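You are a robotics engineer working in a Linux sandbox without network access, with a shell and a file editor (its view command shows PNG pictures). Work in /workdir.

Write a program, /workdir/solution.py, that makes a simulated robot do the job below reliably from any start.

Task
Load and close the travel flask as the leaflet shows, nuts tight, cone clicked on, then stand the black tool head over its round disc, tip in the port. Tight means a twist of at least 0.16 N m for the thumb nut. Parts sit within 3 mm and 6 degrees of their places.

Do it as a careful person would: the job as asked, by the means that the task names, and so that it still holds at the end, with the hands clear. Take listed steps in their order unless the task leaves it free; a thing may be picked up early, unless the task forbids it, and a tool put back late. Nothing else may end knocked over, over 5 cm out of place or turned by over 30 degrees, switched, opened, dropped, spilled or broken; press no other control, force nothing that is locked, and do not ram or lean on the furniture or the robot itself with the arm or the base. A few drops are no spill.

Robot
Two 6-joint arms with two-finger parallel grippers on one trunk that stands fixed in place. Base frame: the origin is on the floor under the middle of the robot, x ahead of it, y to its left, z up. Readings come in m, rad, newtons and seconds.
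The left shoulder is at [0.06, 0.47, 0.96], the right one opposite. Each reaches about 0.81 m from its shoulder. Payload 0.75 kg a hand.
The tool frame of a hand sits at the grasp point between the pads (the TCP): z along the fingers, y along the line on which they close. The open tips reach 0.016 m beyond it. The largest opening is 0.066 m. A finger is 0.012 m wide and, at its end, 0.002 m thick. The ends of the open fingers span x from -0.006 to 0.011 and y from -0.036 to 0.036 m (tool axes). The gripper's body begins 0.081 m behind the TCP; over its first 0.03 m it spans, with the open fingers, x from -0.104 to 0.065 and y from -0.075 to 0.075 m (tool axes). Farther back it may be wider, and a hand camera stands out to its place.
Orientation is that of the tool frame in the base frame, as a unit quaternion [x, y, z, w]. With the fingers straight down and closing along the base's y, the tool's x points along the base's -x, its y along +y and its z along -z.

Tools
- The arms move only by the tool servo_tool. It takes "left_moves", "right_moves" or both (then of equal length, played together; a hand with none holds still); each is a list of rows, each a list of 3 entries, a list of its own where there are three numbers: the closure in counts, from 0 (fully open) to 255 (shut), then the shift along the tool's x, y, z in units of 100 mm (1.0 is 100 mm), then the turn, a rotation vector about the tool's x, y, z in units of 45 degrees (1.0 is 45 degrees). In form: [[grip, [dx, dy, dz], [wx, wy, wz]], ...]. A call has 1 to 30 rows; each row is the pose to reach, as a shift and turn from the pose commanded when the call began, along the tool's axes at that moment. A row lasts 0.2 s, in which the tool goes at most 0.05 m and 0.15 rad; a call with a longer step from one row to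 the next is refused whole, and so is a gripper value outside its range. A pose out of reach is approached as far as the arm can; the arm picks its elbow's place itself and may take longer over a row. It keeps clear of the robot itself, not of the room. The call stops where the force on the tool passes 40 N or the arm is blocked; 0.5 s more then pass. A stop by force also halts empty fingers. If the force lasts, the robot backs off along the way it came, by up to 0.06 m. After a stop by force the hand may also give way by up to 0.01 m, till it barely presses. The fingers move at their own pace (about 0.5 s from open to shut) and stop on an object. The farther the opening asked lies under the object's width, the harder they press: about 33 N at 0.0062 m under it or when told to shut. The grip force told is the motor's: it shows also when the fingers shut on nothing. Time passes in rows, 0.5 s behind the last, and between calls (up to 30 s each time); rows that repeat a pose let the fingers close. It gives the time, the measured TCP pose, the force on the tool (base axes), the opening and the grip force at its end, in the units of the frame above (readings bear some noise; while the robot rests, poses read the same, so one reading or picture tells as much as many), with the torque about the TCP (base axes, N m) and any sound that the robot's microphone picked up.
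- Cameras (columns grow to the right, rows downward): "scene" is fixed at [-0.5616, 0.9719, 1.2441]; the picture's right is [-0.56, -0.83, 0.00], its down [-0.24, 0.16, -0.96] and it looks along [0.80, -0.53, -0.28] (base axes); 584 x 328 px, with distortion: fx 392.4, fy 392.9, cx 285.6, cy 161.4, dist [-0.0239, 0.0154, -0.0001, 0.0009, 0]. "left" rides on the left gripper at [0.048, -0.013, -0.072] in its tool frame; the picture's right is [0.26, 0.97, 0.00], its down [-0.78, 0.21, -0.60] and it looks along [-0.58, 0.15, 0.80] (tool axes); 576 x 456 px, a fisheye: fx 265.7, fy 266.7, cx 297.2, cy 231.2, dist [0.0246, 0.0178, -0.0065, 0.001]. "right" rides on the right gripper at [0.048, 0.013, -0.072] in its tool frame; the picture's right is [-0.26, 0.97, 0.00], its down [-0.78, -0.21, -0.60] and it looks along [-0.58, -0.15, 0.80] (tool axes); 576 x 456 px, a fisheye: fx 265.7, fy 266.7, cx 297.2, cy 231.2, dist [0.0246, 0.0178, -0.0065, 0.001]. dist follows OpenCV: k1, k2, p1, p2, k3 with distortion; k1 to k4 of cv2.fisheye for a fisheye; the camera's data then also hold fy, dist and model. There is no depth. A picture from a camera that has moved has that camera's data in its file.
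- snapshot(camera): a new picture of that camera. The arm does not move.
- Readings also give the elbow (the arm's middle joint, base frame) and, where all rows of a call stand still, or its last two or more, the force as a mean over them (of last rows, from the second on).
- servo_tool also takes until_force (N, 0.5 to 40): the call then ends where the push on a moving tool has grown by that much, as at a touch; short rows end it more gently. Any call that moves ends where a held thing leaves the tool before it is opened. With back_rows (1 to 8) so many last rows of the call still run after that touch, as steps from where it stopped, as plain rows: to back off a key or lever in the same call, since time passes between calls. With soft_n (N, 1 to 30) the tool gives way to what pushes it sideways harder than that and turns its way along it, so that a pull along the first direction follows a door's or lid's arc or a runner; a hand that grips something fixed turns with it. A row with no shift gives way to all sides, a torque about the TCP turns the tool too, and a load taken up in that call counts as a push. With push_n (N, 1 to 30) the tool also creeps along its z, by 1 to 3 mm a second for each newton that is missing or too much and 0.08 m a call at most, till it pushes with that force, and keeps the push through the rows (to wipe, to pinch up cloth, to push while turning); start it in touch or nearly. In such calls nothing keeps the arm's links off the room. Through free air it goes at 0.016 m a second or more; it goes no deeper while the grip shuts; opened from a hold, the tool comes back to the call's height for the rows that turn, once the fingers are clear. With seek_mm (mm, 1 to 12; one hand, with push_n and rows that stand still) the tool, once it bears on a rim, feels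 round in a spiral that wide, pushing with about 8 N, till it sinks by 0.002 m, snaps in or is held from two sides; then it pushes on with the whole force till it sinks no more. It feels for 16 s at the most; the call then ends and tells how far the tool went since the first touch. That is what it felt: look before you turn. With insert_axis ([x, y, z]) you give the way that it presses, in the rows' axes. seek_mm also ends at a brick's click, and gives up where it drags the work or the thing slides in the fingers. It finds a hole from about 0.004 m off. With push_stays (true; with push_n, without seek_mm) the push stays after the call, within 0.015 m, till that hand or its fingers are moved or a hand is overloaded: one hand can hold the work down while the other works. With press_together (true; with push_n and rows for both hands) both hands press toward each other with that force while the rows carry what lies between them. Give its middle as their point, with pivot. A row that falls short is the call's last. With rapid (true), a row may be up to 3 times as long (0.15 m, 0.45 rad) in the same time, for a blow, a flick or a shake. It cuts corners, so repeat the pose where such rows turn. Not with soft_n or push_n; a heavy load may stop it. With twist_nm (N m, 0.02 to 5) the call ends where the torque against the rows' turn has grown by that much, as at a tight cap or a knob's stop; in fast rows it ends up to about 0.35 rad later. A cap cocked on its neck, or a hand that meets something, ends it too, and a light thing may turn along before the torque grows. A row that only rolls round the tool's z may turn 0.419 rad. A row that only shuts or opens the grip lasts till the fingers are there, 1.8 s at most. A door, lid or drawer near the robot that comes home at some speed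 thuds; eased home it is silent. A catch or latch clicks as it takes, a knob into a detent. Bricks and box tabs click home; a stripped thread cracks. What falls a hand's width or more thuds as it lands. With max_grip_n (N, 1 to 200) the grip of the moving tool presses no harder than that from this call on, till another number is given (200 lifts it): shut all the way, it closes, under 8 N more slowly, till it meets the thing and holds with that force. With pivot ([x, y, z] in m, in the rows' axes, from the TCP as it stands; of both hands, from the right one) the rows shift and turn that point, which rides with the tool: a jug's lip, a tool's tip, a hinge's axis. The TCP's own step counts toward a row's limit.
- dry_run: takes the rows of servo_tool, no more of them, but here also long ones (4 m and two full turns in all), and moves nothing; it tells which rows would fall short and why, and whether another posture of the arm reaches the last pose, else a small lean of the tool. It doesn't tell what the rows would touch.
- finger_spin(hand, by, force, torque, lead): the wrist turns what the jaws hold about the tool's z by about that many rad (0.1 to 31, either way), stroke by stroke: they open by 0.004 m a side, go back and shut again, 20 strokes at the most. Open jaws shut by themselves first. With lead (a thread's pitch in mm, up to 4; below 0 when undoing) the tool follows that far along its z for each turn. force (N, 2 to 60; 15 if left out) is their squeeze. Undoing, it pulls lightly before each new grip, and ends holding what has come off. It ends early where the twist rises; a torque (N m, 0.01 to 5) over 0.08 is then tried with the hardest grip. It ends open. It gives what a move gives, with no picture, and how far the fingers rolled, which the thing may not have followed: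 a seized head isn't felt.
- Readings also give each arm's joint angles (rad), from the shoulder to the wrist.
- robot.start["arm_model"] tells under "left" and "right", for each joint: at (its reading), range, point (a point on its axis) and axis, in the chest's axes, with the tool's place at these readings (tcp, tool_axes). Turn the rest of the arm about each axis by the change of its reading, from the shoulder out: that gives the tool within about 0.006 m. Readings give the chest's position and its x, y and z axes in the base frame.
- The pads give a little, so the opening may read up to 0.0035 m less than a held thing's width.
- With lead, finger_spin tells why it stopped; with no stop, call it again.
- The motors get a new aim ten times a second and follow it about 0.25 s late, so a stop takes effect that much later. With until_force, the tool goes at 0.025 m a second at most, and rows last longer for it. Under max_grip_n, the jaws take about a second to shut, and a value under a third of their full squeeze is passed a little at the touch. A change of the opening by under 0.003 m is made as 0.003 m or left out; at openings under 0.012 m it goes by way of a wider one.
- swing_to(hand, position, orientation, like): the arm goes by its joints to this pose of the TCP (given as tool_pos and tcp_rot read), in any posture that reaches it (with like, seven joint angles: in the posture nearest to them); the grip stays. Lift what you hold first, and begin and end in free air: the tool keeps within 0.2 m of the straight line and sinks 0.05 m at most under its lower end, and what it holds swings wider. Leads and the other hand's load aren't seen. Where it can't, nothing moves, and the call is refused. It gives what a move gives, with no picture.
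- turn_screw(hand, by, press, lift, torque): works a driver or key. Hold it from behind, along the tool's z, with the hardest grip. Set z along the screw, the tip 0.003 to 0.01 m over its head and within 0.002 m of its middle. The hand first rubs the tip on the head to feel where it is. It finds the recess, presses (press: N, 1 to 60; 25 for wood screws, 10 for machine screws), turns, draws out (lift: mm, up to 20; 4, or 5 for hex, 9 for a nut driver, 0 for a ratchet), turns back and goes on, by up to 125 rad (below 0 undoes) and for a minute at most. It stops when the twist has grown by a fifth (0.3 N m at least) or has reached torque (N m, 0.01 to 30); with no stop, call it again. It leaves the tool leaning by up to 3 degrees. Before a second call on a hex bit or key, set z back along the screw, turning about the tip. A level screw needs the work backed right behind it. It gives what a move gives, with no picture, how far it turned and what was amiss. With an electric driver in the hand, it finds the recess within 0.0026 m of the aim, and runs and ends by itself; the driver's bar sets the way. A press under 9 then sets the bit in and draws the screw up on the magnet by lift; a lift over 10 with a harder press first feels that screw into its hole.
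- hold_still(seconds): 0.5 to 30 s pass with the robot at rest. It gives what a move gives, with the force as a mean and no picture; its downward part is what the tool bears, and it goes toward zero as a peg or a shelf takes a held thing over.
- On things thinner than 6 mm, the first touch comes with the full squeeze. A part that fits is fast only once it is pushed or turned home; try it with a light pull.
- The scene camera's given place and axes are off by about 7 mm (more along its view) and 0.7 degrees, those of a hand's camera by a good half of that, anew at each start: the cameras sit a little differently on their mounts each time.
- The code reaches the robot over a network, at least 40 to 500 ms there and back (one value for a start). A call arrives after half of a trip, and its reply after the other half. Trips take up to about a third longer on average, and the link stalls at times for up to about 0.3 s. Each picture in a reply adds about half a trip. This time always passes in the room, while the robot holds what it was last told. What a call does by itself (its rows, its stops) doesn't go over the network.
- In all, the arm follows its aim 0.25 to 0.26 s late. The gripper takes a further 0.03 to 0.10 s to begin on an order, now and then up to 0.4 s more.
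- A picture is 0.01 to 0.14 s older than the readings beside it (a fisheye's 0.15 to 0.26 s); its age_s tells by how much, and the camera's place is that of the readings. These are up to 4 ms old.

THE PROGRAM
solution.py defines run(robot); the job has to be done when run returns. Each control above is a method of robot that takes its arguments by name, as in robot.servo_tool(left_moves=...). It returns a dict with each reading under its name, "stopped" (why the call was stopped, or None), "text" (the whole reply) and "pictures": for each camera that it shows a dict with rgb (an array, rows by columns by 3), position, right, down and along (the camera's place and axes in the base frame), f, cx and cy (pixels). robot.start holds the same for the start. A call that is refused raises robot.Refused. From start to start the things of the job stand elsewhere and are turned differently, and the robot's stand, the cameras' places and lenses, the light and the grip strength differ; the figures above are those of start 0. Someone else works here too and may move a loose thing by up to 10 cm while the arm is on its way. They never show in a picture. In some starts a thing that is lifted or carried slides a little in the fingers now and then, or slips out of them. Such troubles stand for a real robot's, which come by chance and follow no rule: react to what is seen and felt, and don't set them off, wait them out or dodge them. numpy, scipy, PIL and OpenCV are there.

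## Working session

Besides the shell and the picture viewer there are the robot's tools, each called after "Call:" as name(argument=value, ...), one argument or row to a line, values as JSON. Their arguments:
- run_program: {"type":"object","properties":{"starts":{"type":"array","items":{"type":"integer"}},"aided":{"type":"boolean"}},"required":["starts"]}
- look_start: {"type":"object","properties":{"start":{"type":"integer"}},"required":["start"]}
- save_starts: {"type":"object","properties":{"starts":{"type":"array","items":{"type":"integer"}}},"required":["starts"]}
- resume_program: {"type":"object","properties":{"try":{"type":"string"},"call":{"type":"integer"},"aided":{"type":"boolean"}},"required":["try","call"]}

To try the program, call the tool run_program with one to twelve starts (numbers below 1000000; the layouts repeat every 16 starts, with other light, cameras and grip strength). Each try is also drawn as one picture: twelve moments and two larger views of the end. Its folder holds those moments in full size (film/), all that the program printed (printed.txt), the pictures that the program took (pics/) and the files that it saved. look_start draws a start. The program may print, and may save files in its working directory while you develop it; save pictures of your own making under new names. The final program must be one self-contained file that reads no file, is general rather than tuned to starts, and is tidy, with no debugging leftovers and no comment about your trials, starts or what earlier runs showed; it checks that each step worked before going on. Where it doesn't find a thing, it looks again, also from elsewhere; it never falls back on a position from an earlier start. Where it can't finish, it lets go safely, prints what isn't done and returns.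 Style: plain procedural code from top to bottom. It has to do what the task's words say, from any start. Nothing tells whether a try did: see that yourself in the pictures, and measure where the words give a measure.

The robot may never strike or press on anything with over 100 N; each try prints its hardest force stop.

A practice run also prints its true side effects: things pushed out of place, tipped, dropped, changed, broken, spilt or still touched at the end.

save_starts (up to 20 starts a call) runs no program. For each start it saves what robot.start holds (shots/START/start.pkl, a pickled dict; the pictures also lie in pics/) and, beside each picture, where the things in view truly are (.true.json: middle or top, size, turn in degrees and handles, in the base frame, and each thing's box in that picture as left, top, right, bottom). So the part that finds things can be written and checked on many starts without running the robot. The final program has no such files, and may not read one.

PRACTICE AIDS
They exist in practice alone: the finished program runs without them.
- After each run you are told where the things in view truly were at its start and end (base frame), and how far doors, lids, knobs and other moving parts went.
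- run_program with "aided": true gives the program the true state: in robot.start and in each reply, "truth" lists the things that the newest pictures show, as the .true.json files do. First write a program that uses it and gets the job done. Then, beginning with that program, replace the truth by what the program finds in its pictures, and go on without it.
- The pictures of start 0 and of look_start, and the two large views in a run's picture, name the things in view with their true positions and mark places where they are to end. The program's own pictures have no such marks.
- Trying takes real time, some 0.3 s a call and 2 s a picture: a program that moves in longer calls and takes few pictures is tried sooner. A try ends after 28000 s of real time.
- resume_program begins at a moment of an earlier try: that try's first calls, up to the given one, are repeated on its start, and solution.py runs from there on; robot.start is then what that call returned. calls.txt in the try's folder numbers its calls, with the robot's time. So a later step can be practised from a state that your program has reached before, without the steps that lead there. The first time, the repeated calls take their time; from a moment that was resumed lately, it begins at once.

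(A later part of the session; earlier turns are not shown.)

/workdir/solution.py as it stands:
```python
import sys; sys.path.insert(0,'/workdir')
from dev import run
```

Call:
run_program(
  starts=[400,401,402,404,405,406,407,408,410,412,414,415],
  aided=true,
)

```text
start 400: the program ran to its end; ended at 1607 s after 624 calls; force stops 0; side effects: none; picture: runs/036_start400/film.png
truly, at the start (base frame, m): orange mini puck middle [0.44, -0.128, 0.83], turned -180.0 degrees; purple mini puck middle [0.51, -0.209, 0.828], turned 44.0 degrees; teal mini puck middle [0.337, -0.16, 0.83], turned -90.0 degrees; small ring lid middle [0.415, 0.405, 0.814], turned -90.0 degrees; small round disc middle [0.46, -0.005, 0.818], turned -90.0 degrees; tool head middle [0.605, -0.004, 0.825], turned 147.0 degrees; thumb nut middle [0.292, -0.094, 0.812], turned 88.0 degrees; thumb nut middle [0.498, -0.115, 0.815], turned -50.0 degrees; port cone middle [0.347, 0.025, 0.821], turned -90.0 degrees; x-ray lamp middle [0.564, -0.3, 0.885], turned -90.0 degrees; travel flask middle [0.415, 0.18, 0.864], turned -90.0 degrees; right shutter lamp middle [0.549, -0.376, 0.885], turned -90.0 degrees; left shutter lamp middle [0.602, -0.223, 0.885], turned -90.0 degrees; flask board middle [0.415, 0.155, 0.808], turned -90.0 degrees; left mirror knob middle [0.69, -0.237, 1.039], turned to 0.0 degrees (shut -150.0, open 150.0); small spot lamp middle [0.598, -0.515, 0.943], turned -90.0 degrees
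truly, at the end (base frame, m): small ring lid middle [0.407, 0.183, 0.902], turned -91.0 degrees; small round disc middle [0.406, 0.183, 0.912], turned 48.0 degrees; tool head middle [0.407, 0.179, 0.985], turned 113.0 degrees; thumb nut middle [0.405, 0.1, 0.915], turned -144.0 degrees; thumb nut middle [0.408, 0.266, 0.915], turned -84.0 degrees; port cone middle [0.406, 0.183, 0.924], turned -72.0 degrees; right shutter lamp middle [0.549, -0.376, 0.885], turned -90.0 degrees; small spot lamp middle [0.598, -0.515, 0.943], turned -90.0 degrees; x-ray lamp middle [0.564, -0.3, 0.885], turned -90.0 degrees; right mirror knob middle [0.695, -0.453, 1.033], turned to 40.0 degrees (shut -150.0, open 150.0); flask leaflet middle [0.434, 0.759, 0.933], turned -91.0 degrees; travel flask middle [0.406, 0.183, 0.864], turned -91.0 degrees; red sample pin middle [0.61, 0.419, 0.831], turned -90.0 degrees; left shutter lamp middle [0.602, -0.223, 0.885], turned -90.0 degrees; red sample puck middle [0.61, 0.44, 0.812], turned -90.0 degrees; blue sample pin middle [0.63, 0.434, 0.831], turned -90.0 degrees
truly, parts that move: left mirror knob turns from -150 (shut) to 150 (open) degrees: 0 at the start, 0 to 0 on the way, 0 at the end; cream cable tag turns from -70 (shut) to 70 (open) degrees: -0 at the start, -0 to -0 on the way, -0 at the end; yellow cable tag turns from -70 (shut) to 70 (open) degrees: 0 at the start, 0 to 0 on the way, 0 at the end; right mirror knob turns from -150 (shut) to 150 (open) degrees: 40 at the start, 40 to 40 on the way, 40 at the end; scan button slides from 0 (shut) to 3 (open) mm: -0 at the start, -0 to -0 on the way, -0 at the end; right shutter button slides from 0 (shut) to 3 (open) mm: -0 at the start, -0 to -0 on the way, -0 at the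 end; left shutter button slides from 0 (shut) to 3 (open) mm: -0 at the start, -0 to -0 on the way, -0 at the end; voltage dial turns from 0 (shut) to 270 (open) degrees: 270 at the start, 270 to 270 on the way, 270 at the end
Looking again, since the purple puck slipped out of the fingers.
ALL DONE

start 401: the program ran to its end; ended at 1826 s after 753 calls; force stops 0; side effects: none; picture: runs/036_start401/film.png
truly, at the start (base frame, m): orange mini puck middle [0.411, -0.291, 0.83], turned 126.0 degrees; purple mini puck middle [0.299, -0.312, 0.827], turned -100.0 degrees; teal mini puck middle [0.298, -0.202, 0.829], turned 102.0 degrees; small ring lid middle [0.415, 0.305, 0.814], turned -90.0 degrees; small round disc middle [0.46, -0.105, 0.818], turned -90.0 degrees; tool head middle [0.605, -0.104, 0.825], turned 147.0 degrees; thumb nut middle [0.31, -0.133, 0.815], turned 150.0 degrees; thumb nut middle [0.4, -0.214, 0.815], turned 115.0 degrees; port cone middle [0.347, -0.075, 0.821], turned -90.0 degrees; travel flask middle [0.415, 0.08, 0.864], turned -90.0 degrees; flask board middle [0.415, 0.055, 0.808], turned -90.0 degrees; x-ray lamp middle [0.563, -0.4, 0.885], turned -90.0 degrees; left shutter lamp middle [0.602, -0.323, 0.885], turned -90.0 degrees; right shutter lamp middle [0.549, -0.476, 0.885], turned -90.0 degrees; left mirror knob middle [0.69, -0.338, 1.039], turned to 0.0 degrees (shut -150.0, open 150.0)
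truly, at the end (base frame, m): small ring lid middle [0.415, 0.079, 0.902], turned -91.0 degrees; small round disc middle [0.414, 0.079, 0.912], turned 168.0 degrees; tool head middle [0.417, 0.077, 0.985], turned 149.0 degrees; thumb nut middle [0.413, -0.004, 0.915], turned 155.0 degrees; thumb nut middle [0.416, 0.162, 0.915], turned 5.0 degrees; port cone middle [0.414, 0.079, 0.924], turned -32.0 degrees; right shutter lamp middle [0.549, -0.476, 0.885], turned -90.0 degrees; x-ray lamp middle [0.563, -0.4, 0.885], turned -90.0 degrees; flask leaflet middle [0.425, 0.662, 0.933], turned -91.0 degrees; small spot lamp middle [0.598, -0.616, 0.943], turned -90.0 degrees; cream cable tag middle [0.368, -0.654, 0.834], turned to -0.0 degrees (shut -70.0, open 70.0); yellow cable tag middle [0.381, -0.648, 0.825], turned to 0.0 degrees (shut -70.0, open 70.0); right mirror knob middle [0.695, -0.554, 1.033], turned to 40.0 degrees (shut -150.0, open 150.0); left shutter lamp middle [0.602, -0.323, 0.885], turned -90.0 degrees; left mirror knob middle [0.69, -0.338, 1.039], turned to 0.0 degrees (shut -150.0, open 150.0); yellow sample pin middle [0.598, 0.357, 0.831], turned -90.0 degrees
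truly, parts that move: left mirror knob turns from -150 (shut) to 150 (open) degrees: 0 at the start, 0 to 0 on the way, 0 at the end; cream cable tag turns from -70 (shut) to 70 (open) degrees: -0 at the start, -0 to -0 on the way, -0 at the end; yellow cable tag turns from -70 (shut) to 70 (open) degrees: 0 at the start, 0 to 0 on the way, 0 at the end; x-ray off button slides from 0 (shut) to 3 (open) mm: -0 at the start, -0 to -0 on the way, -0 at the end; scan button slides from 0 (shut) to 3 (open) mm: -0 at the start, -0 to -0 on the way, -0 at the end; right shutter button slides from 0 (shut) to 3 (open) mm: -0 at the start, -0 to -0 on the way, -0 at the end; left shutter button slides from 0 (shut) to 3 (open) mm: -0 at the start, -0 to -0 on the way, -0 at the end; voltage dial turns from 0 (shut) to 270 (open) degrees: 270 at the start, 270 to 270 on the way, 270 at the end
Looking again, since the second nut slipped out of the fingers.
ALL DONE

start 402: the program ran to its end; ended at 2243 s after 843 calls; force stops 0; side effects: none; picture: runs/036_start402/film.png
truly, at the start (base frame, m): orange mini puck middle [0.515, -0.26, 0.83], turned -90.0 degrees; purple mini puck middle [0.582, -0.218, 0.83], turned 81.0 degrees; teal mini puck middle [0.406, -0.282, 0.83], turned 167.0 degrees; small ring lid middle [0.515, 0.305, 0.814], turned -90.0 degrees; small round disc middle [0.56, -0.105, 0.818], turned -90.0 degrees; tool head middle [0.705, -0.104, 0.825], turned 147.0 degrees; thumb nut middle [0.413, -0.157, 0.815], turned -52.0 degrees; thumb nut middle [0.467, -0.197, 0.815], turned -90.0 degrees; port cone middle [0.447, -0.075, 0.821], turned -90.0 degrees; travel flask middle [0.515, 0.08, 0.864], turned -90.0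 degrees; flask board middle [0.515, 0.055, 0.808], turned -90.0 degrees; x-ray lamp middle [0.664, -0.4, 0.885], turned -90.0 degrees; right shutter lamp middle [0.649, -0.476, 0.885], turned -90.0 degrees; left shutter lamp middle [0.702, -0.323, 0.885], turned -90.0 degrees; cream cable tag middle [0.468, -0.654, 0.834], turned to -0.0 degrees (shut -70.0, open 70.0); left mirror knob middle [0.79, -0.337, 1.039], turned to 0.0 degrees (shut -150.0, open 150.0)
truly, at the end (base frame, m): purple mini puck middle [0.493, 0.103, 0.866], turned 167.0 degrees; small ring lid middle [0.507, 0.07, 0.902], turned -97.0 degrees; small round disc middle [0.507, 0.07, 0.912], turned -113.0 degrees; tool head middle [0.508, 0.067, 0.985], turned 100.0 degrees; thumb nut middle [0.495, -0.013, 0.915], turned 137.0 degrees; thumb nut middle [0.518, 0.152, 0.915], turned -66.0 degrees; port cone middle [0.507, 0.07, 0.924], turned -158.0 degrees; flask leaflet middle [0.532, 0.643, 0.933], turned -94.0 degrees; cream cable tag middle [0.468, -0.654, 0.834], turned to -0.0 degrees (shut -70.0, open 70.0); right shutter lamp middle [0.649, -0.476, 0.885], turned -90.0 degrees; yellow cable tag middle [0.481, -0.648, 0.825], turned to 0.0 degrees (shut -70.0, open 70.0); x-ray lamp middle [0.664, -0.4, 0.885], turned -90.0 degrees; small spot lamp middle [0.698, -0.615, 0.943], turned -90.0 degrees
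truly, parts that move: cream cable tag turns from -70 (shut) to 70 (open) degrees: -0 at the start, -0 to -0 on the way, -0 at the end; left mirror knob turns from -150 (shut) to 150 (open) degrees: 0 at the start, 0 to 0 on the way, 0 at the end; yellow cable tag turns from -70 (shut) to 70 (open) degrees: 0 at the start, 0 to 0 on the way, 0 at the end; x-ray off button slides from 0 (shut) to 3 (open) mm: -0 at the start, -0 to -0 on the way, -0 at the end; x-ray start button slides from 0 (shut) to 3 (open) mm: -0 at the start, -0 to -0 on the way, -0 at the end; scan button slides from 0 (shut) to 3 (open) mm: -0 at the start, -0 to -0 on the way, -0 at the end; right shutter button slides from 0 (shut) to 3 (open) mm: -0 at the start, -0 to -0 on the way, -0 at the end; voltage dial turns from 0 (shut) to 270 (open) degrees: 270 at the start, 270 to 270 on the way, 270 at the end
Looking again, since the first nut slipped out of the fingers.
ALL DONE

start 404: the program ran to its end; ended at 1764 s after 771 calls; force stops 0; side effects: none; picture: runs/036_start404/film.png
truly, at the start (base frame, m): orange mini puck middle [0.465, -0.21, 0.83], turned -90.0 degrees; purple mini puck middle [0.536, -0.221, 0.83], turned -77.0 degrees; teal mini puck middle [0.377, -0.265, 0.827], turned 93.0 degrees; small ring lid middle [0.465, 0.355, 0.814], turned -90.0 degrees; small round disc middle [0.51, -0.055, 0.818], turned -90.0 degrees; tool head middle [0.655, -0.054, 0.825], turned 147.0 degrees; thumb nut middle [0.357, -0.201, 0.815], turned 156.0 degrees; thumb nut middle [0.538, -0.147, 0.815], turned -142.0 degrees; port cone middle [0.377, -0.016, 0.821], turned 17.0 degrees; travel flask middle [0.465, 0.13, 0.864], turned -90.0 degrees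; flask board middle [0.465, 0.105, 0.808], turned -90.0 degrees; x-ray lamp middle [0.614, -0.35, 0.885], turned -90.0 degrees; right shutter lamp middle [0.599, -0.426, 0.885], turned -90.0 degrees; left shutter lamp middle [0.652, -0.273, 0.885], turned -90.0 degrees; left mirror knob middle [0.74, -0.288, 1.039], turned to 0.0 degrees (shut -150.0, open 150.0); cream cable tag middle [0.418, -0.604, 0.834], turned to -0.0 degrees (shut -70.0, open 70.0)
truly, at the end (base frame, m): small ring lid middle [0.465, 0.13, 0.902], turned -88.0 degrees; small round disc middle [0.465, 0.131, 0.912], turned -74.0 degrees; tool head middle [0.462, 0.127, 0.985], turned 65.0 degrees; thumb nut middle [0.468, 0.047, 0.915], turned -81.0 degrees; thumb nut middle [0.461, 0.212, 0.915], turned 59.0 degrees; port cone middle [0.465, 0.131, 0.924], turned -161.0 degrees; cream cable tag middle [0.418, -0.604, 0.834], turned to -0.0 degrees (shut -70.0, open 70.0); right shutter lamp middle [0.599, -0.426, 0.885], turned -90.0 degrees; yellow cable tag middle [0.431, -0.598, 0.825], turned to 0.0 degrees (shut -70.0, open 70.0); flask leaflet middle [0.489, 0.694, 0.933], turned -90.0 degrees; x-ray lamp middle [0.614, -0.35, 0.885], turned -90.0 degrees; small spot lamp middle [0.648, -0.566, 0.943], turned -90.0 degrees; right mirror knob middle [0.745, -0.504, 1.033], turned to 40.0 degrees (shut -150.0, open 150.0); left shutter lamp middle [0.652, -0.273, 0.885], turned -90.0 degrees
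truly, parts that move: left mirror knob turns from -150 (shut) to 150 (open) degrees: 0 at the start, 0 to 0 on the way, 0 at the end; cream cable tag turns from -70 (shut) to 70 (open) degrees: -0 at the start, -0 to -0 on the way, -0 at the end; yellow cable tag turns from -70 (shut) to 70 (open) degrees: 0 at the start, 0 to 0 on the way, 0 at the end; x-ray off button slides from 0 (shut) to 3 (open) mm: -0 at the start, -0 to -0 on the way, -0 at the end; x-ray start button slides from 0 (shut) to 3 (open) mm: -0 at the start, -0 to -0 on the way, -0 at the end; right mirror knob turns from -150 (shut) to 150 (open) degrees: 40 at the start, 40 to 40 on the way, 40 at the end; scan button slides from 0 (shut) to 3 (open) mm: -0 at the start, -0 to -0 on the way, -0 at the end; right shutter button slides from 0 (shut) to 3 (open) mm: -0 at the start, -0 to -0 on the way, -0 at the end
ALL DONE

start 405: the program ran to its end; ended at 1581 s after 667 calls; force stops 0; side effects: none; picture: runs/036_start405/film.png
truly, at the start (base frame, m): orange mini puck middle [0.365, -0.208, 0.829], turned 101.0 degrees; purple mini puck middle [0.481, -0.173, 0.83], turned -99.0 degrees; teal mini puck middle [0.296, -0.095, 0.828], turned -172.0 degrees; small ring lid middle [0.415, 0.405, 0.814], turned -90.0 degrees; small round disc middle [0.46, -0.005, 0.818], turned -90.0 degrees; tool head middle [0.605, -0.004, 0.825], turned 147.0 degrees; thumb nut middle [0.285, -0.034, 0.812], turned 92.0 degrees; thumb nut middle [0.414, -0.091, 0.815], turned -124.0 degrees; port cone middle [0.347, 0.025, 0.821], turned -90.0 degrees; travel flask middle [0.415, 0.18, 0.864], turned -90.0 degrees; flask board middle [0.415, 0.155, 0.808], turned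 -90.0 degrees; x-ray lamp middle [0.564, -0.3, 0.885], turned -90.0 degrees; left shutter lamp middle [0.602, -0.223, 0.885], turned -90.0 degrees; right shutter lamp middle [0.549, -0.376, 0.885], turned -90.0 degrees; left mirror knob middle [0.69, -0.237, 1.039], turned to 0.0 degrees (shut -150.0, open 150.0)
truly, at the end (base frame, m): small ring lid middle [0.413, 0.181, 0.902], turned -91.0 degrees; small round disc middle [0.412, 0.181, 0.912], turned 14.0 degrees; tool head middle [0.413, 0.177, 0.985], turned 115.0 degrees; thumb nut middle [0.411, 0.098, 0.915], turned -102.0 degrees; thumb nut middle [0.414, 0.264, 0.915], turned -35.0 degrees; port cone middle [0.412, 0.181, 0.924], turned -31.0 degrees; right shutter lamp middle [0.549, -0.376, 0.885], turned -90.0 degrees; small spot lamp middle [0.598, -0.515, 0.943], turned -90.0 degrees; x-ray lamp middle [0.564, -0.3, 0.885], turned -90.0 degrees; right mirror knob middle [0.695, -0.453, 1.033], turned to 40.0 degrees (shut -150.0, open 150.0); flask leaflet middle [0.428, 0.761, 0.933], turned -87.0 degrees; travel flask middle [0.413, 0.181, 0.864], turned -91.0 degrees; left mirror knob middle [0.69, -0.237, 1.039], turned to 0.0 degrees (shut -150.0, open 150.0); left shutter lamp middle [0.602, -0.223, 0.885], turned -90.0 degrees; red sample puck middle [0.61, 0.44, 0.812], turned -90.0 degrees
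truly, parts that move: left mirror knob turns from -150 (shut) to 150 (open) degrees: 0 at the start, 0 to 0 on the way, 0 at the end; cream cable tag turns from -70 (shut) to 70 (open) degrees: -0 at the start, -0 to -0 on the way, -0 at the end; yellow cable tag turns from -70 (shut) to 70 (open) degrees: 0 at the start, 0 to 0 on the way, 0 at the end; right mirror knob turns from -150 (shut) to 150 (open) degrees: 40 at the start, 40 to 40 on the way, 40 at the end; scan button slides from 0 (shut) to 3 (open) mm: -0 at the start, -0 to -0 on the way, -0 at the end; right shutter button slides from 0 (shut) to 3 (open) mm: -0 at the start, -0 to -0 on the way, -0 at the end; left shutter button slides from 0 (shut) to 3 (open) mm: -0 at the start, -0 to -0 on the way, -0 at the end; x-ray off button slides from 0 (shut) to 3 (open) mm: -0 at the start, -0 to -0 on the way, -0 at the end
Looking again, since the lid slipped out of the fingers.
Looking again, since the disc slipped out of the fingers.
ALL DONE

start 406: the program ran to its end; ended at 1305 s after 616 calls; force stops 0; side effects: none; picture: runs/036_start406/film.png
truly, at the start (base frame, m): orange mini puck middle [0.415, -0.16, 0.83], turned -90.0 degrees; purple mini puck middle [0.486, -0.209, 0.828], turned 68.0 degrees; teal mini puck middle [0.307, -0.12, 0.83], turned 178.0 degrees; small ring lid middle [0.415, 0.405, 0.814], turned -90.0 degrees; small round disc middle [0.484, 0.006, 0.818], turned -173.0 degrees; tool head middle [0.605, -0.004, 0.825], turned 147.0 degrees; thumb nut middle [0.379, -0.052, 0.815], turned 90.0 degrees; thumb nut middle [0.489, -0.133, 0.815], turned 151.0 degrees; port cone middle [0.306, 0.022, 0.821], turned 179.0 degrees; travel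 flask middle [0.415, 0.18, 0.864], turned -90.0 degrees; flask board middle [0.415, 0.155, 0.808], turned -90.0 degrees; x-ray lamp middle [0.564, -0.3, 0.885], turned -90.0 degrees; left shutter lamp middle [0.602, -0.223, 0.885], turned -90.0 degrees; right shutter lamp middle [0.549, -0.376, 0.885], turned -90.0 degrees; left mirror knob middle [0.69, -0.237, 1.039], turned to 0.0 degrees (shut -150.0, open 150.0)
truly, at the end (base frame, m): small ring lid middle [0.405, 0.18, 0.902], turned -95.0 degrees; small round disc middle [0.405, 0.181, 0.912], turned -177.0 degrees; tool head middle [0.406, 0.186, 0.985], turned -91.0 degrees; thumb nut middle [0.412, 0.264, 0.915], turned 55.0 degrees; thumb nut middle [0.399, 0.098, 0.915], turned 166.0 degrees; port cone middle [0.405, 0.181, 0.924], turned -171.0 degrees; cream cable tag middle [0.368, -0.554, 0.834], turned to -0.0 degrees (shut -70.0, open 70.0); right shutter lamp middle [0.549, -0.376, 0.885], turned -90.0 degrees; small spot lamp middle [0.598, -0.515, 0.943], turned -90.0 degrees; yellow cable tag middle [0.381, -0.548, 0.825], turned to 0.0 degrees (shut -70.0, open 70.0); x-ray lamp middle [0.564, -0.3, 0.885], turned -90.0 degrees; right mirror knob middle [0.695, -0.453, 1.033], turned to 40.0 degrees (shut -150.0, open 150.0); flask leaflet middle [0.422, 0.748, 0.933], turned -90.0 degrees; travel flask middle [0.405, 0.181, 0.864], turned -95.0 degrees; left shutter lamp middle [0.602, -0.223, 0.885], turned -90.0 degrees
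truly, parts that move: left mirror knob turns from -150 (shut) to 150 (open) degrees: 0 at the start, 0 to 0 on the way, 0 at the end; cream cable tag turns from -70 (shut) to 70 (open) degrees: -0 at the start, -0 to -0 on the way, -0 at the end; yellow cable tag turns from -70 (shut) to 70 (open) degrees: 0 at the start, 0 to 0 on the way, 0 at the end; x-ray off button slides from 0 (shut) to 3 (open) mm: -0 at the start, -0 to -0 on the way, -0 at the end; right mirror knob turns from -150 (shut) to 150 (open) degrees: 40 at the start, 40 to 40 on the way, 40 at the end; scan button slides from 0 (shut) to 3 (open) mm: -0 at the start, -0 to -0 on the way, -0 at the end; right shutter button slides from 0 (shut) to 3 (open) mm: -0 at the start, -0 to -0 on the way, -0 at the end; voltage dial turns from 0 (shut) to 270 (open) degrees: 270 at the start, 270 to 270 on the way, 270 at the end
ALL DONE

start 407: the program ran to its end; ended at 1786 s after 765 calls; force stops 0; side effects: none; picture: runs/036_start407/film.png
truly, at the start (base frame, m): orange mini puck middle [0.483, -0.315, 0.827], turned 117.0 degrees; purple mini puck middle [0.564, -0.264, 0.83], turned -180.0 degrees; teal mini puck middle [0.367, -0.267, 0.83], turned 30.0 degrees; small ring lid middle [0.465, 0.305, 0.814], turned -90.0 degrees; small round disc middle [0.517, -0.134, 0.818], turned -160.0 degrees; tool head middle [0.655, -0.104, 0.825], turned 147.0 degrees; thumb nut middle [0.393, -0.145, 0.815], turned -90.0 degrees; thumb nut middle [0.372, -0.194, 0.815], turned 52.0 degrees; port cone middle [0.397, -0.075, 0.821], turned -90.0 degrees; travel flask middle [0.465, 0.08, 0.864], turned -90.0 degrees; flask board middle [0.465, 0.055, 0.808], turned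 -90.0 degrees; x-ray lamp middle [0.614, -0.4, 0.885], turned -90.0 degrees; left shutter lamp middle [0.652, -0.323, 0.885], turned -90.0 degrees
truly, at the end (base frame, m): small ring lid middle [0.464, 0.077, 0.902], turned -93.0 degrees; small round disc middle [0.464, 0.076, 0.912], turned 121.0 degrees; tool head middle [0.462, 0.073, 0.985], turned 54.0 degrees; thumb nut middle [0.459, -0.007, 0.915], turned 104.0 degrees; thumb nut middle [0.468, 0.159, 0.915], turned 15.0 degrees; port cone middle [0.464, 0.076, 0.924], turned -48.0 degrees; flask leaflet middle [0.46, 0.653, 0.933], turned -91.0 degrees; right shutter lamp middle [0.599, -0.476, 0.885], turned -90.0 degrees; x-ray lamp middle [0.614, -0.4, 0.885], turned -90.0 degrees; cream cable tag middle [0.418, -0.654, 0.834], turned to -0.0 degrees (shut -70.0, open 70.0); yellow cable tag middle [0.431, -0.648, 0.825], turned to 0.0 degrees (shut -70.0, open 70.0); small spot lamp middle [0.648, -0.615, 0.943], turned -90.0 degrees; left shutter lamp middle [0.652, -0.323, 0.885], turned -90.0 degrees; right mirror knob middle [0.745, -0.553, 1.033], turned to 40.0 degrees (shut -150.0, open 150.0); left mirror knob middle [0.74, -0.337, 1.039], turned to 0.0 degrees (shut -150.0, open 150.0)
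truly, parts that move: cream cable tag turns from -70 (shut) to 70 (open) degrees: -0 at the start, -0 to -0 on the way, -0 at the end; yellow cable tag turns from -70 (shut) to 70 (open) degrees: 0 at the start, 0 to 0 on the way, 0 at the end; x-ray off button slides from 0 (shut) to 3 (open) mm: -0 at the start, -0 to -0 on the way, -0 at the end; x-ray start button slides from 0 (shut) to 3 (open) mm: -0 at the start, -0 to -0 on the way, -0 at the end; left mirror knob turns from -150 (shut) to 150 (open) degrees: 0 at the start, 0 to 0 on the way, 0 at the end; scan button slides from 0 (shut) to 3 (open) mm: -0 at the start, -0 to -0 on the way, -0 at the end; right shutter button slides from 0 (shut) to 3 (open) mm: -0 at the start, -0 to -0 on the way, -0 at the end; left shutter button slides from 0 (shut) to 3 (open) mm: -0 at the start, -0 to -0 on the way, -0 at the end
ALL DONE

start 408: the program ran to its end; ended at 1468 s after 703 calls; force stops 0; side effects: none; picture: runs/036_start408/film.png
truly, at the start (base frame, m): orange mini puck middle [0.472, -0.211, 0.828], turned -9.0 degrees; purple mini puck middle [0.569, -0.115, 0.83], turned 79.0 degrees; teal mini puck middle [0.382, -0.197, 0.83], turned 150.0 degrees; small ring lid middle [0.465, 0.405, 0.814], turned -90.0 degrees; small round disc middle [0.51, -0.005, 0.818], turned -90.0 degrees; tool head middle [0.655, -0.004, 0.825], turned 147.0 degrees; thumb nut middle [0.347, -0.058, 0.81], turned 134.0 degrees; thumb nut middle [0.502, -0.086, 0.815], turned 180.0 degrees; port cone middle [0.397, 0.025, 0.821], turned -90.0 degrees; travel flask middle [0.465, 0.18, 0.864], turned -90.0 degrees; flask board middle [0.465, 0.155, 0.808], turned -90.0 degrees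; x-ray lamp middle [0.614, -0.3, 0.885], turned -90.0 degrees; left shutter lamp middle [0.652, -0.223, 0.885], turned -90.0 degrees; right shutter lamp middle [0.599, -0.376, 0.885], turned -90.0 degrees; left mirror knob middle [0.74, -0.237, 1.039], turned to 0.0 degrees (shut -150.0, open 150.0)
truly, at the end (base frame, m): small ring lid middle [0.465, 0.18, 0.902], turned -91.0 degrees; small round disc middle [0.465, 0.181, 0.912], turned 120.0 degrees; tool head middle [0.468, 0.184, 0.985], turned -142.0 degrees; thumb nut middle [0.464, 0.097, 0.915], turned 12.0 degrees; thumb nut middle [0.465, 0.263, 0.915], turned 1.0 degrees; port cone middle [0.465, 0.181, 0.924], turned -44.0 degrees; cream cable tag middle [0.418, -0.554, 0.834], turned to -0.0 degrees (shut -70.0, open 70.0); yellow cable tag middle [0.431, -0.548, 0.825], turned to 0.0 degrees (shut -70.0, open 70.0); right shutter lamp middle [0.599, -0.376, 0.885], turned -90.0 degrees; small spot lamp middle [0.648, -0.515, 0.943], turned -90.0 degrees; x-ray lamp middle [0.614, -0.3, 0.885], turned -90.0 degrees; flask leaflet middle [0.473, 0.767, 0.933], turned -86.0 degrees; right mirror knob middle [0.745, -0.453, 1.033], turned to 40.0 degrees (shut -150.0, open 150.0); travel flask middle [0.464, 0.18, 0.864], turned -90.0 degrees
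truly, parts that move: left mirror knob turns from -150 (shut) to 150 (open) degrees: 0 at the start, 0 to 0 on the way, 0 at the end; cream cable tag turns from -70 (shut) to 70 (open) degrees: -0 at the start, -0 to -0 on the way, -0 at the end; right mirror knob turns from -150 (shut) to 150 (open) degrees: 40 at the start, 40 to 40 on the way, 40 at the end; x-ray off button slides from 0 (shut) to 3 (open) mm: -0 at the start, -0 to -0 on the way, -0 at the end; x-ray start button slides from 0 (shut) to 3 (open) mm: -0 at the start, -0 to -0 on the way, -0 at the end; right shutter button slides from 0 (shut) to 3 (open) mm: -0 at the start, -0 to -0 on the way, -0 at the end; scan button slides from 0 (shut) to 3 (open) mm: -0 at the start, -0 to -0 on the way, -0 at the end; voltage dial turns from 0 (shut) to 270 (open) degrees: 270 at the start, 270 to 270 on the way, 270 at the end
ALL DONE

start 410: the program ran to its end; ended at 1929 s after 820 calls; force stops 0; side effects: none; picture: runs/036_start410/film.png
truly, at the start (base frame, m): orange mini puck middle [0.515, -0.26, 0.83], turned -90.0 degrees; purple mini puck middle [0.634, -0.291, 0.828], turned 77.0 degrees; teal mini puck middle [0.412, -0.279, 0.83], turned -28.0 degrees; small ring lid middle [0.515, 0.305, 0.814], turned -90.0 degrees; small round disc middle [0.564, -0.141, 0.818], turned -2.0 degrees; tool head middle [0.705, -0.104, 0.825], turned 147.0 degrees; thumb nut middle [0.472, -0.18, 0.815], turned 29.0 degrees; thumb nut middle [0.395, -0.206, 0.809], turned -24.0 degrees; port cone middle [0.447, -0.075, 0.821], turned -90.0 degrees; travel flask middle [0.515, 0.08, 0.864], turned -90.0 degrees; flask board middle [0.515, 0.055, 0.808], turned -90.0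 degrees; x-ray lamp middle [0.663, -0.4, 0.885], turned -90.0 degrees
truly, at the end (base frame, m): teal mini puck middle [0.495, 0.048, 0.866], turned -75.0 degrees; small ring lid middle [0.514, 0.078, 0.902], turned -92.0 degrees; small round disc middle [0.514, 0.078, 0.912], turned -19.0 degrees; tool head middle [0.517, 0.082, 0.985], turned -121.0 degrees; thumb nut middle [0.511, -0.005, 0.915], turned 135.0 degrees; thumb nut middle [0.516, 0.161, 0.915], turned 48.0 degrees; port cone middle [0.514, 0.078, 0.924], turned -63.0 degrees; flask leaflet middle [0.539, 0.646, 0.933], turned -91.0 degrees; cream cable tag middle [0.468, -0.654, 0.834], turned to -0.0 degrees (shut -70.0, open 70.0); right shutter lamp middle [0.649, -0.476, 0.885], turned -90.0 degrees; yellow cable tag middle [0.481, -0.648, 0.825], turned to 0.0 degrees (shut -70.0, open 70.0); x-ray lamp middle [0.663, -0.4, 0.885], turned -90.0 degrees; small spot lamp middle [0.698, -0.616, 0.943], turned -90.0 degrees
truly, parts that move: x-ray off button slides from 0 (shut) to 3 (open) mm: -0 at the start, -0 to -0 on the way, -0 at the end; x-ray start button slides from 0 (shut) to 3 (open) mm: -0 at the start, -0 to -0 on the way, -0 at the end; left shutter button slides from 0 (shut) to 3 (open) mm: -0 at the start, -0 to -0 on the way, -0 at the end; right shutter button slides from 0 (shut) to 3 (open) mm: -0 at the start, -0 to -0 on the way, -0 at the end; left mirror knob turns from -150 (shut) to 150 (open) degrees: 0 at the start, 0 to 0 on the way, 0 at the end; scan button slides from 0 (shut) to 3 (open) mm: -0 at the start, -0 to -0 on the way, -0 at the end; yellow cable tag turns from -70 (shut) to 70 (open) degrees: 0 at the start, 0 to 0 on the way, 0 at the end;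 cream cable tag turns from -70 (shut) to 70 (open) degrees: -0 at the start, -0 to -0 on the way, -0 at the end
ALL DONE

start 412: the program ran to its end; ended at 2424 s after 1197 calls; force stops 0; side effects: none; picture: runs/036_start412/film.png
truly, at the start (base frame, m): orange mini puck middle [0.415, -0.26, 0.83], turned -90.0 degrees; purple mini puck middle [0.493, -0.26, 0.83], turned -90.0 degrees; teal mini puck middle [0.337, -0.26, 0.83], turned -90.0 degrees; small ring lid middle [0.415, 0.305, 0.814], turned -90.0 degrees; small round disc middle [0.46, -0.105, 0.818], turned -90.0 degrees; tool head middle [0.605, -0.104, 0.825], turned 147.0 degrees; thumb nut middle [0.313, -0.137, 0.815], turned -38.0 degrees; thumb nut middle [0.488, -0.209, 0.815], turned 83.0 degrees; port cone middle [0.306, -0.067, 0.821], turned -154.0 degrees; travel flask middle [0.415, 0.08, 0.864], turned -90.0 degrees; flask board middle [0.415, 0.055, 0.808], turned -90.0 degrees; x-ray lamp middle [0.564, -0.4, 0.885], turned -90.0 degrees; right shutter lamp middle [0.549, -0.476, 0.885], turned -90.0 degrees; left shutter lamp middle [0.602, -0.323, 0.885], turned -90.0 degrees; left mirror knob middle [0.69, -0.337, 1.039], turned to 0.0 degrees (shut -150.0, open 150.0); cream cable tag middle [0.368, -0.654, 0.834], turned to -0.0 degrees (shut -70.0, open 70.0)
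truly, at the end (base frame, m): small ring lid middle [0.415, 0.077, 0.902], turned -92.0 degrees; small round disc middle [0.416, 0.077, 0.912], turned -129.0 degrees; tool head middle [0.42, 0.078, 0.985], turned -173.0 degrees; thumb nut middle [0.411, -0.006, 0.915], turned 143.0 degrees; thumb nut middle [0.418, 0.16, 0.915], turned -9.0 degrees; port cone middle [0.416, 0.077, 0.924], turned -169.0 degrees; right shutter lamp middle [0.549, -0.476, 0.885], turned -90.0 degrees; x-ray lamp middle [0.564, -0.4, 0.885], turned -90.0 degrees; flask leaflet middle [0.398, 0.665, 0.933], turned -86.0 degrees; small spot lamp middle [0.598, -0.615, 0.943], turned -90.0 degrees; cream cable tag middle [0.368, -0.654, 0.834], turned to -0.0 degrees (shut -70.0, open 70.0); yellow cable tag middle [0.381, -0.648, 0.825], turned to 0.0 degrees (shut -70.0, open 70.0); right mirror knob middle [0.695, -0.553, 1.033], turned to 40.0 degrees (shut -150.0, open 150.0); left shutter lamp middle [0.602, -0.323, 0.885], turned -90.0 degrees; left mirror knob middle [0.69, -0.337, 1.039], turned to 0.0 degrees (shut -150.0, open 150.0); yellow sample pin middle [0.598, 0.357, 0.831], turned -90.0 degrees
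truly, parts that move: left mirror knob turns from -150 (shut) to 150 (open) degrees: 0 at the start, 0 to 0 on the way, 0 at the end; cream cable tag turns from -70 (shut) to 70 (open) degrees: -0 at the start, -0 to -0 on the way, -0 at the end; yellow cable tag turns from -70 (shut) to 70 (open) degrees: 0 at the start, 0 to 0 on the way, 0 at the end; x-ray off button slides from 0 (shut) to 3 (open) mm: -0 at the start, -0 to -0 on the way, -0 at the end; right mirror knob turns from -150 (shut) to 150 (open) degrees: 40 at the start, 40 to 40 on the way, 40 at the end; scan button slides from 0 (shut) to 3 (open) mm: -0 at the start, -0 to -0 on the way, -0 at the end; right shutter button slides from 0 (shut) to 3 (open) mm: -0 at the start, -0 to -0 on the way, -0 at the end; left shutter button slides from 0 (shut) to 3 (open) mm: -0 at the start, -0 to -0 on the way, -0 at the end
Looking again, since the orange puck slipped out of the fingers.
Looking again, since the lid slipped out of the fingers.
Looking again, since the cone slipped out of the fingers.
Looking again, since the tool head slipped out of the fingers.
ALL DONE

start 414: the program ran to its end; ended at 1528 s after 675 calls; force stops 0; side effects: none; picture: runs/036_start414/film.png
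truly, at the start (base frame, m): orange mini puck middle [0.465, -0.16, 0.83], turned -90.0 degrees; purple mini puck middle [0.55, -0.196, 0.83], turned -4.0 degrees; teal mini puck middle [0.376, -0.209, 0.828], turned 26.0 degrees; small ring lid middle [0.465, 0.405, 0.814], turned -90.0 degrees; small round disc middle [0.513, -0.048, 0.818], turned 7.0 degrees; tool head middle [0.655, -0.004, 0.825], turned 147.0 degrees; thumb nut middle [0.346, -0.034, 0.811], turned 60.0 degrees; thumb nut middle [0.417, -0.067, 0.815], turned 22.0 degrees; port cone middle [0.397, 0.025, 0.821], turned -90.0 degrees; travel flask middle [0.465, 0.18, 0.864], turned -90.0 degrees; flask board middle [0.465, 0.155, 0.808], turned -90.0 degrees; x-ray lamp middle [0.614, -0.3, 0.885], turned -90.0 degrees; left shutter lamp middle [0.652, -0.223, 0.885], turned -90.0 degrees; right shutter lamp middle [0.599, -0.376, 0.885], turned -90.0 degrees; left mirror knob middle [0.74, -0.238, 1.039], turned to 0.0 degrees (shut -150.0, open 150.0)
truly, at the end (base frame, m): small ring lid middle [0.458, 0.181, 0.902], turned -94.0 degrees; small round disc middle [0.457, 0.181, 0.912], turned -116.0 degrees; tool head middle [0.459, 0.177, 0.985], turned 120.0 degrees; thumb nut middle [0.454, 0.098, 0.915], turned 136.0 degrees; thumb nut middle [0.463, 0.263, 0.915], turned 90.0 degrees; port cone middle [0.457, 0.181, 0.924], turned 12.0 degrees; right shutter lamp middle [0.599, -0.376, 0.885], turned -90.0 degrees; small spot lamp middle [0.648, -0.516, 0.943], turned -90.0 degrees; x-ray lamp middle [0.614, -0.3, 0.885], turned -90.0 degrees; flask leaflet middle [0.464, 0.758, 0.933], turned -85.0 degrees; right mirror knob middle [0.745, -0.454, 1.033], turned to 40.0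 degrees (shut -150.0, open 150.0); travel flask middle [0.458, 0.18, 0.864], turned -93.0 degrees
truly, parts that move: left mirror knob turns from -150 (shut) to 150 (open) degrees: 0 at the start, 0 to 0 on the way, 0 at the end; cream cable tag turns from -70 (shut) to 70 (open) degrees: -0 at the start, -0 to -0 on the way, -0 at the end; yellow cable tag turns from -70 (shut) to 70 (open) degrees: 0 at the start, 0 to 0 on the way, 0 at the end; right mirror knob turns from -150 (shut) to 150 (open) degrees: 40 at the start, 40 to 40 on the way, 40 at the end; x-ray off button slides from 0 (shut) to 3 (open) mm: -0 at the start, -0 to -0 on the way, -0 at the end; scan button slides from 0 (shut) to 3 (open) mm: -0 at the start, -0 to -0 on the way, -0 at the end; right shutter button slides from 0 (shut) to 3 (open) mm: -0 at the start, -0 to -0 on the way, -0 at the end; voltage dial turns from 0 (shut) to 270 (open) degrees: 270 at the start, 270 to 270 on the way, 270 at the end
ALL DONE

start 415: the program ran to its end; ended at 1575 s after 667 calls; force stops 0; side effects: none; picture: runs/036_start415/film.png
truly, at the start (base frame, m): orange mini puck middle [0.465, -0.16, 0.83], turned -90.0 degrees; purple mini puck middle [0.549, -0.186, 0.83], turned -177.0 degrees; teal mini puck middle [0.371, -0.158, 0.83], turned -36.0 degrees; small ring lid middle [0.472, 0.426, 0.814], turned -87.0 degrees; small round disc middle [0.507, -0.051, 0.818], turned -5.0 degrees; tool head middle [0.655, -0.004, 0.825], turned 147.0 degrees; thumb nut middle [0.393, -0.045, 0.815], turned -90.0 degrees; thumb nut middle [0.417, -0.097, 0.815], turned -90.0 degrees; port cone middle [0.366, 0.023, 0.821], turned 160.0 degrees; x-ray lamp middle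 [0.614, -0.3, 0.885], turned -90.0 degrees; travel flask middle [0.465, 0.18, 0.864], turned -90.0 degrees; right shutter lamp middle [0.599, -0.376, 0.885], turned -90.0 degrees; left shutter lamp middle [0.652, -0.223, 0.885], turned -90.0 degrees; flask board middle [0.465, 0.155, 0.808], turned -90.0 degrees; left mirror knob middle [0.74, -0.238, 1.039], turned to 0.0 degrees (shut -150.0, open 150.0); cream cable tag middle [0.418, -0.554, 0.834], turned to -0.0 degrees (shut -70.0, open 70.0)
truly, at the end (base frame, m): small ring lid middle [0.442, 0.183, 0.902], turned -105.0 degrees; small round disc middle [0.441, 0.183, 0.912], turned 117.0 degrees; tool head middle [0.44, 0.178, 0.985], turned 77.0 degrees; thumb nut middle [0.463, 0.264, 0.915], turned 153.0 degrees; thumb nut middle [0.421, 0.103, 0.915], turned 160.0 degrees; port cone middle [0.441, 0.183, 0.924], turned 174.0 degrees; right shutter lamp middle [0.599, -0.376, 0.885], turned -90.0 degrees; small spot lamp middle [0.648, -0.516, 0.943], turned -90.0 degrees; x-ray lamp middle [0.614, -0.3, 0.885], turned -90.0 degrees; flask leaflet middle [0.48, 0.765, 0.933], turned -86.0 degrees; right mirror knob middle [0.745, -0.454, 1.033], turned to 40.0 degrees (shut -150.0, open 150.0); travel flask middle [0.442, 0.183, 0.864], turned -105.0 degrees; white sample pin middle [0.64, 0.433, 0.831], turned -90.0 degrees
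truly, parts that move: left mirror knob turns from -150 (shut) to 150 (open) degrees: 0 at the start, 0 to 0 on the way, 0 at the end; cream cable tag turns from -70 (shut) to 70 (open) degrees: -0 at the start, -0 to -0 on the way, -0 at the end; yellow cable tag turns from -70 (shut) to 70 (open) degrees: 0 at the start, 0 to 0 on the way, 0 at the end; right mirror knob turns from -150 (shut) to 150 (open) degrees: 40 at the start, 40 to 40 on the way, 40 at the end; scan button slides from 0 (shut) to 3 (open) mm: -0 at the start, -0 to -0 on the way, -0 at the end; right shutter button slides from 0 (shut) to 3 (open) mm: -0 at the start, -0 to -0 on the way, -0 at the end; left shutter button slides from 0 (shut) to 3 (open) mm: -0 at the start, -0 to -0 on the way, -0 at the end; x-ray off button slides from 0 (shut) to 3 (open) mm: -0 at the start, -0 to -0 on the way, -0 at the end
Looking again, since the orange puck slipped out of the fingers.
ALL DONE
```

```bash
cd /workdir && cp final_034.py solution.py && export OMP_NUM_THREADS=1 && python3 n2.py 036; grep -h "twisted" runs/036_start415/log.txt | cut -c1-200 | tail -50
```

```text
036_start400 fir left 325 lean 0 total 2250 last [140, 6, 2, 2, 1, 0] 0.92 0.915 w 0.0226
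036_start400 sec left 320 lean 0 total 2187 last [116, 13, 1, 2, 1, 0] 0.92 0.915 w 0.0226
036_start401 fir left 325 lean 0 total 2192 last [80, 9, 9, 1, 2, 0] 0.92 0.915 w 0.0224
036_start401 sec left 115 lean 16 total 2186 last [0, 0, 1, 1, 1, 0] 0.92 0.915 w 0.0224
036_start402 fir left 325 lean 0 total 2190 last [81, 8, 6, 1, 1, 0] 0.92 0.915 w 0.0226
036_start402 sec right 90 lean 40 total 2201 last [0, 0, 0, 1, 4, 0] 0.92 0.915 w 0.0226
036_start404 fir left 320 lean 0 total 2515 last [0, 7, 6, 5, 2, 0] 0.92 0.915 w 0.0225
036_start404 sec left 115 lean 16 total 2204 last [18, 1, 1, 2, 8, 0] 0.92 0.915 w 0.0225
036_start405 fir left 325 lean 0 total 2511 last [110, 6, 1, 1, 1, 0] 0.92 0.915 w 0.0224
036_start405 sec left 325 lean 0 total 2184 last [80, 4, 3, 1, 1, 0] 0.92 0.915 w 0.0224
036_start406 fir left 320 lean 0 total 2190 last [120, 0, 1, 2, 1, 0] 0.92 0.915 w 0.0226
036_start406 sec left 315 lean 0 total 2501 last [5, 5, 6, 1, 1, 0] 0.92 0.915 w 0.0226
036_start407 fir left 320 lean 0 total 2193 last [113, 7, 3, 4, 3, 0] 0.92 0.915 w 0.0226
036_start407 sec right 115 lean 32 total 2203 last [0, 1, 0, 1, 1, 0] 0.92 0.915 w 0.0226
036_start408 fir left 320 lean 0 total 2189 last [112, 7, 3, 1, 2, 0] 0.92 0.915 w 0.0225
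036_start408 sec left 320 lean 0 total 2200 last [127, 8, 2, 2, 1, 0] 0.92 0.915 w 0.0225
036_start410 fir left 320 lean 0 total 2192 last [114, 8, 7, 1, 1, 0] 0.92 0.915 w 0.0226
036_start410 sec left 85 lean 40 total 2202 last [0, 0, 1, 8, 0, 0] 0.92 0.915 w 0.0226
036_start412 fir left 325 lean 0 total 2191 last [80, 11, 3, 1, 1, 0] 0.92 0.915 w 0.0227
036_start412 sec right 110 lean 16 total 2201 last [0, 0, 1, 1, 0, 0] 0.92 0.915 w 0.0227
036_start414 fir left 325 lean 0 total 2837 last [134, 5, 5, 1, 1, 0] 0.92 0.915 w 0.0225
036_start414 sec left 325 lean 0 total 2189 last [82, 7, 8, 2, 1, 0] 0.92 0.915 w 0.0225
036_start415 fir left 320 lean 0 total 2184 last [84, 9, 0, 2, 1, 0] 0.92 0.915 w 0.0226
036_start415 sec left 325 lean 0 total 2240 last [30, 5, 4, 1, 0, 0] 0.92 0.915 w 0.0226
[268 617s] twisted first nut False tz [-0.11, -0.07, 0.15] F [ 3.7 -2.4  0.3] w 0.0226 at [ -3.2  84.1 118.2] nut [ -1.  84. 112.] -128.0 flask [0. 1.] -89.0
[274 638s] twisted first nut False tz [0.09, 0.09, 0.11] F [ 2.7 -1.8  0. ] w 0.0226 at [ -3.7  84.5 118.9] nut [ -2.  84. 111.] -87.0 flask [-1.  1.] -89.0
[280 659s] twisted first nut False tz [-0.06, -0.08, 0.12] F [ 0.4 -1.4  0.1] w 0.0226 at [ -3.9  84.5 119.3] nut [ -2.  84. 110.] -44.0 flask [-1.  1.] -89.0
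[286 680s] twisted first nut False tz [0.07, 0.06, 0.09] F [ 0.9 -1.6  0.1] w 0.0227 at [ -3.5  84.8 120.1] nut [ -3.  84. 109.] -2.0 flask [-1.  1.] -89.0
[294 705s] twisted first nut False tz [-0.07, 0.12, 0.06] F [ 6.8 -2.9  0. ] w 0.0227 at [ -4.7  85.  119.7] nut [ -3.  84. 109.] 40.0 flask [-1.  1.] -89.0
[302 728s] twisted first nut False tz [0.03, 0.01, 0.12] F [ 5.9 -3.1  0.1] w 0.0228 at [ -4.   85.3 118.1] nut [ -4.  85. 108.] 82.0 flask [-2.  2.] -88.0
[310 752s] twisted first nut True tz [0.24, -0.02, -0.17] F [ 2.6 -0.6  4.4] w 0.0226 at [ -5.4  85.1 117.7] nut [ -4.  85. 108.] -69.0 flask [-2.  2.] -88.0
[318 772s] twisted first nut False tz [-0.24, 0.11, 0.11] F [ 0.9 -0.7 -0.4] w 0.0224 at [ -3.9  83.4 121.2] nut [ -4.  85. 108.] -96.0 flask [-2.  2.] -89.0
[326 788s] twisted first nut True tz [0.1, 0.21, -0.14] F [ 3.5 -0.7  1. ] w 0.0229 at [ -3.9  85.2 118.6] nut [ -4.  85. 107.] -179.0 flask [-2.  2.] -88.0
[334 808s] twisted first nut True tz [0.09, 0.17, -0.11] F [ 3.3 -0.6  2.1] w 0.0226 at [ -5.3  87.9 119.7] nut [ -4.  85. 107.] 172.0 flask [-2.  2.] -88.0
[341 821s] twisted first nut False tz [-0.05, -0.14, 0.18] F [-4.5  2.6 -0. ] w 0.0226 at [ -4.4  85.1 120.9] nut [ -4.  85. 107.] 171.0 flask [-2.  2.] -89.0
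[348 834s] twisted first nut False tz [-0.06, -0.16, 0.24] F [-2.8  1.9 -0.1] w 0.0226 at [ -4.9  86.8 119.8] nut [ -4.  85. 107.] 170.0 flask [-2.  2.] -88.0
[355 848s] twisted first nut False tz [-0.05, -0.17, 0.18] F [-5.5  2.7  0.1] w 0.0226 at [ -4.   84.4 121.3] nut [ -4.  85. 107.] 169.0 flask [-2.  2.] -88.0
[426 1028s] twisted second nut False tz [-0.05, -0.05, 0.13] F [ 2.2 -3.1  0.3] w 0.0226 at [ -3.1 -80.7 121.2] nut [ -2. -81. 112.] -65.0 flask [-3.  2.] -89.0
[434 1050s] twisted second nut False tz [-0.01, 0.13, 0.12] F [-2.9  2.6 -4.4] w 0.0228 at [ -2.7 -81.2 122.6] nut [ -3. -81. 111.] -30.0 flask [-4.  2.] -90.0
[441 1070s] twisted second nut False tz [-0.03, -0.17, 0.09] F [-2.4  1.5  2.1] w 0.0226 at [ -4.5 -80.1 118.7] nut [ -4. -81. 110.] 6.0 flask [-4.  2.] -90.0
[448 1092s] twisted second nut False tz [-0.02, -0.15, 0.11] F [-1.9  1.6 -0.9] w 0.0228 at [-18.8 -80.4 120.4] nut [-18. -81. 110.] 106.0 flask [-11.   2.] -95.0
[455 1113s] twisted second nut False tz [-0.12, -0.16, 0.11] F [-4.3  3.3  1.3] w 0.0226 at [-19.1 -79.7 119. ] nut [-18. -81. 109.] 142.0 flask [-11.   2.] -95.0
[462 1135s] twisted second nut False tz [0.01, 0.03, 0.1] F [-1.9  1.  -0. ] w 0.0224 at [-35.9 -77.8 120.2] nut [-35. -79. 108.] -101.0 flask [-18.   2.] -101.0
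[469 1158s] twisted second nut False tz [-0.25, -0.16, 0.13] F [ 1.7 -3.  -1.4] w 0.0226 at [-35.9 -78.7 120.6] nut [-36. -79. 108.] 111.0 flask [-19.   3.] -102.0
[476 1177s] twisted second nut False tz [0.08, 0.0, 0.12] F [ 4.  -3.9  1.6] w 0.0227 at [-35.3 -79.3 118.4] nut [-37. -78. 108.] -38.0 flask [-20.   3.] -102.0
[483 1198s] twisted second nut False tz [0.23, -0.01, 0.13] F [ 7.  -8.6  0. ] w 0.0226 at [-42.5 -77.  120.4] nut [-43. -77. 108.] -159.0 flask [-23.   3.] -104.0
[490 1211s] twisted second nut True tz [0.07, -0.01, -0.23] F [ 1.1 -1.4  0.7] w 0.0228 at [-42.7 -76.3 120.8] nut [-43. -77. 107.] 171.0 flask [-23.   3.] -104.0
[496 1223s] twisted second nut True tz [0.03, -0.01, -0.23] F [ 1.4 -0.6 -0.2] w 0.0226 at [-42.9 -75.7 120.2] nut [-43. -77. 107.] 166.0 flask [-23.   3.] -104.0
[504 1238s] twisted second nut False tz [0.01, -0.29, 0.24] F [ 0.6 -2.3 -0.2] w 0.0224 at [-43.1 -77.1 121.3] nut [-43. -77. 107.] 162.0 flask [-23.   3.] -104.0
[512 1253s] twisted second nut False tz [0.13, -0.01, 0.23] F [ 4.  -5.   0.1] w 0.0223 at [-42.9 -77.9 123.7] nut [-43. -77. 107.] 161.0 flask [-23.   3.] -104.0
[520 1268s] twisted second nut False tz [-0.16, -0.11, 0.27] F [-4.2  4.1 -2.7] w 0.0226 at [-43.3 -75.9 121.2] nut [-43. -77. 107.] 160.0 flask [-23.   3.] -105.0
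```

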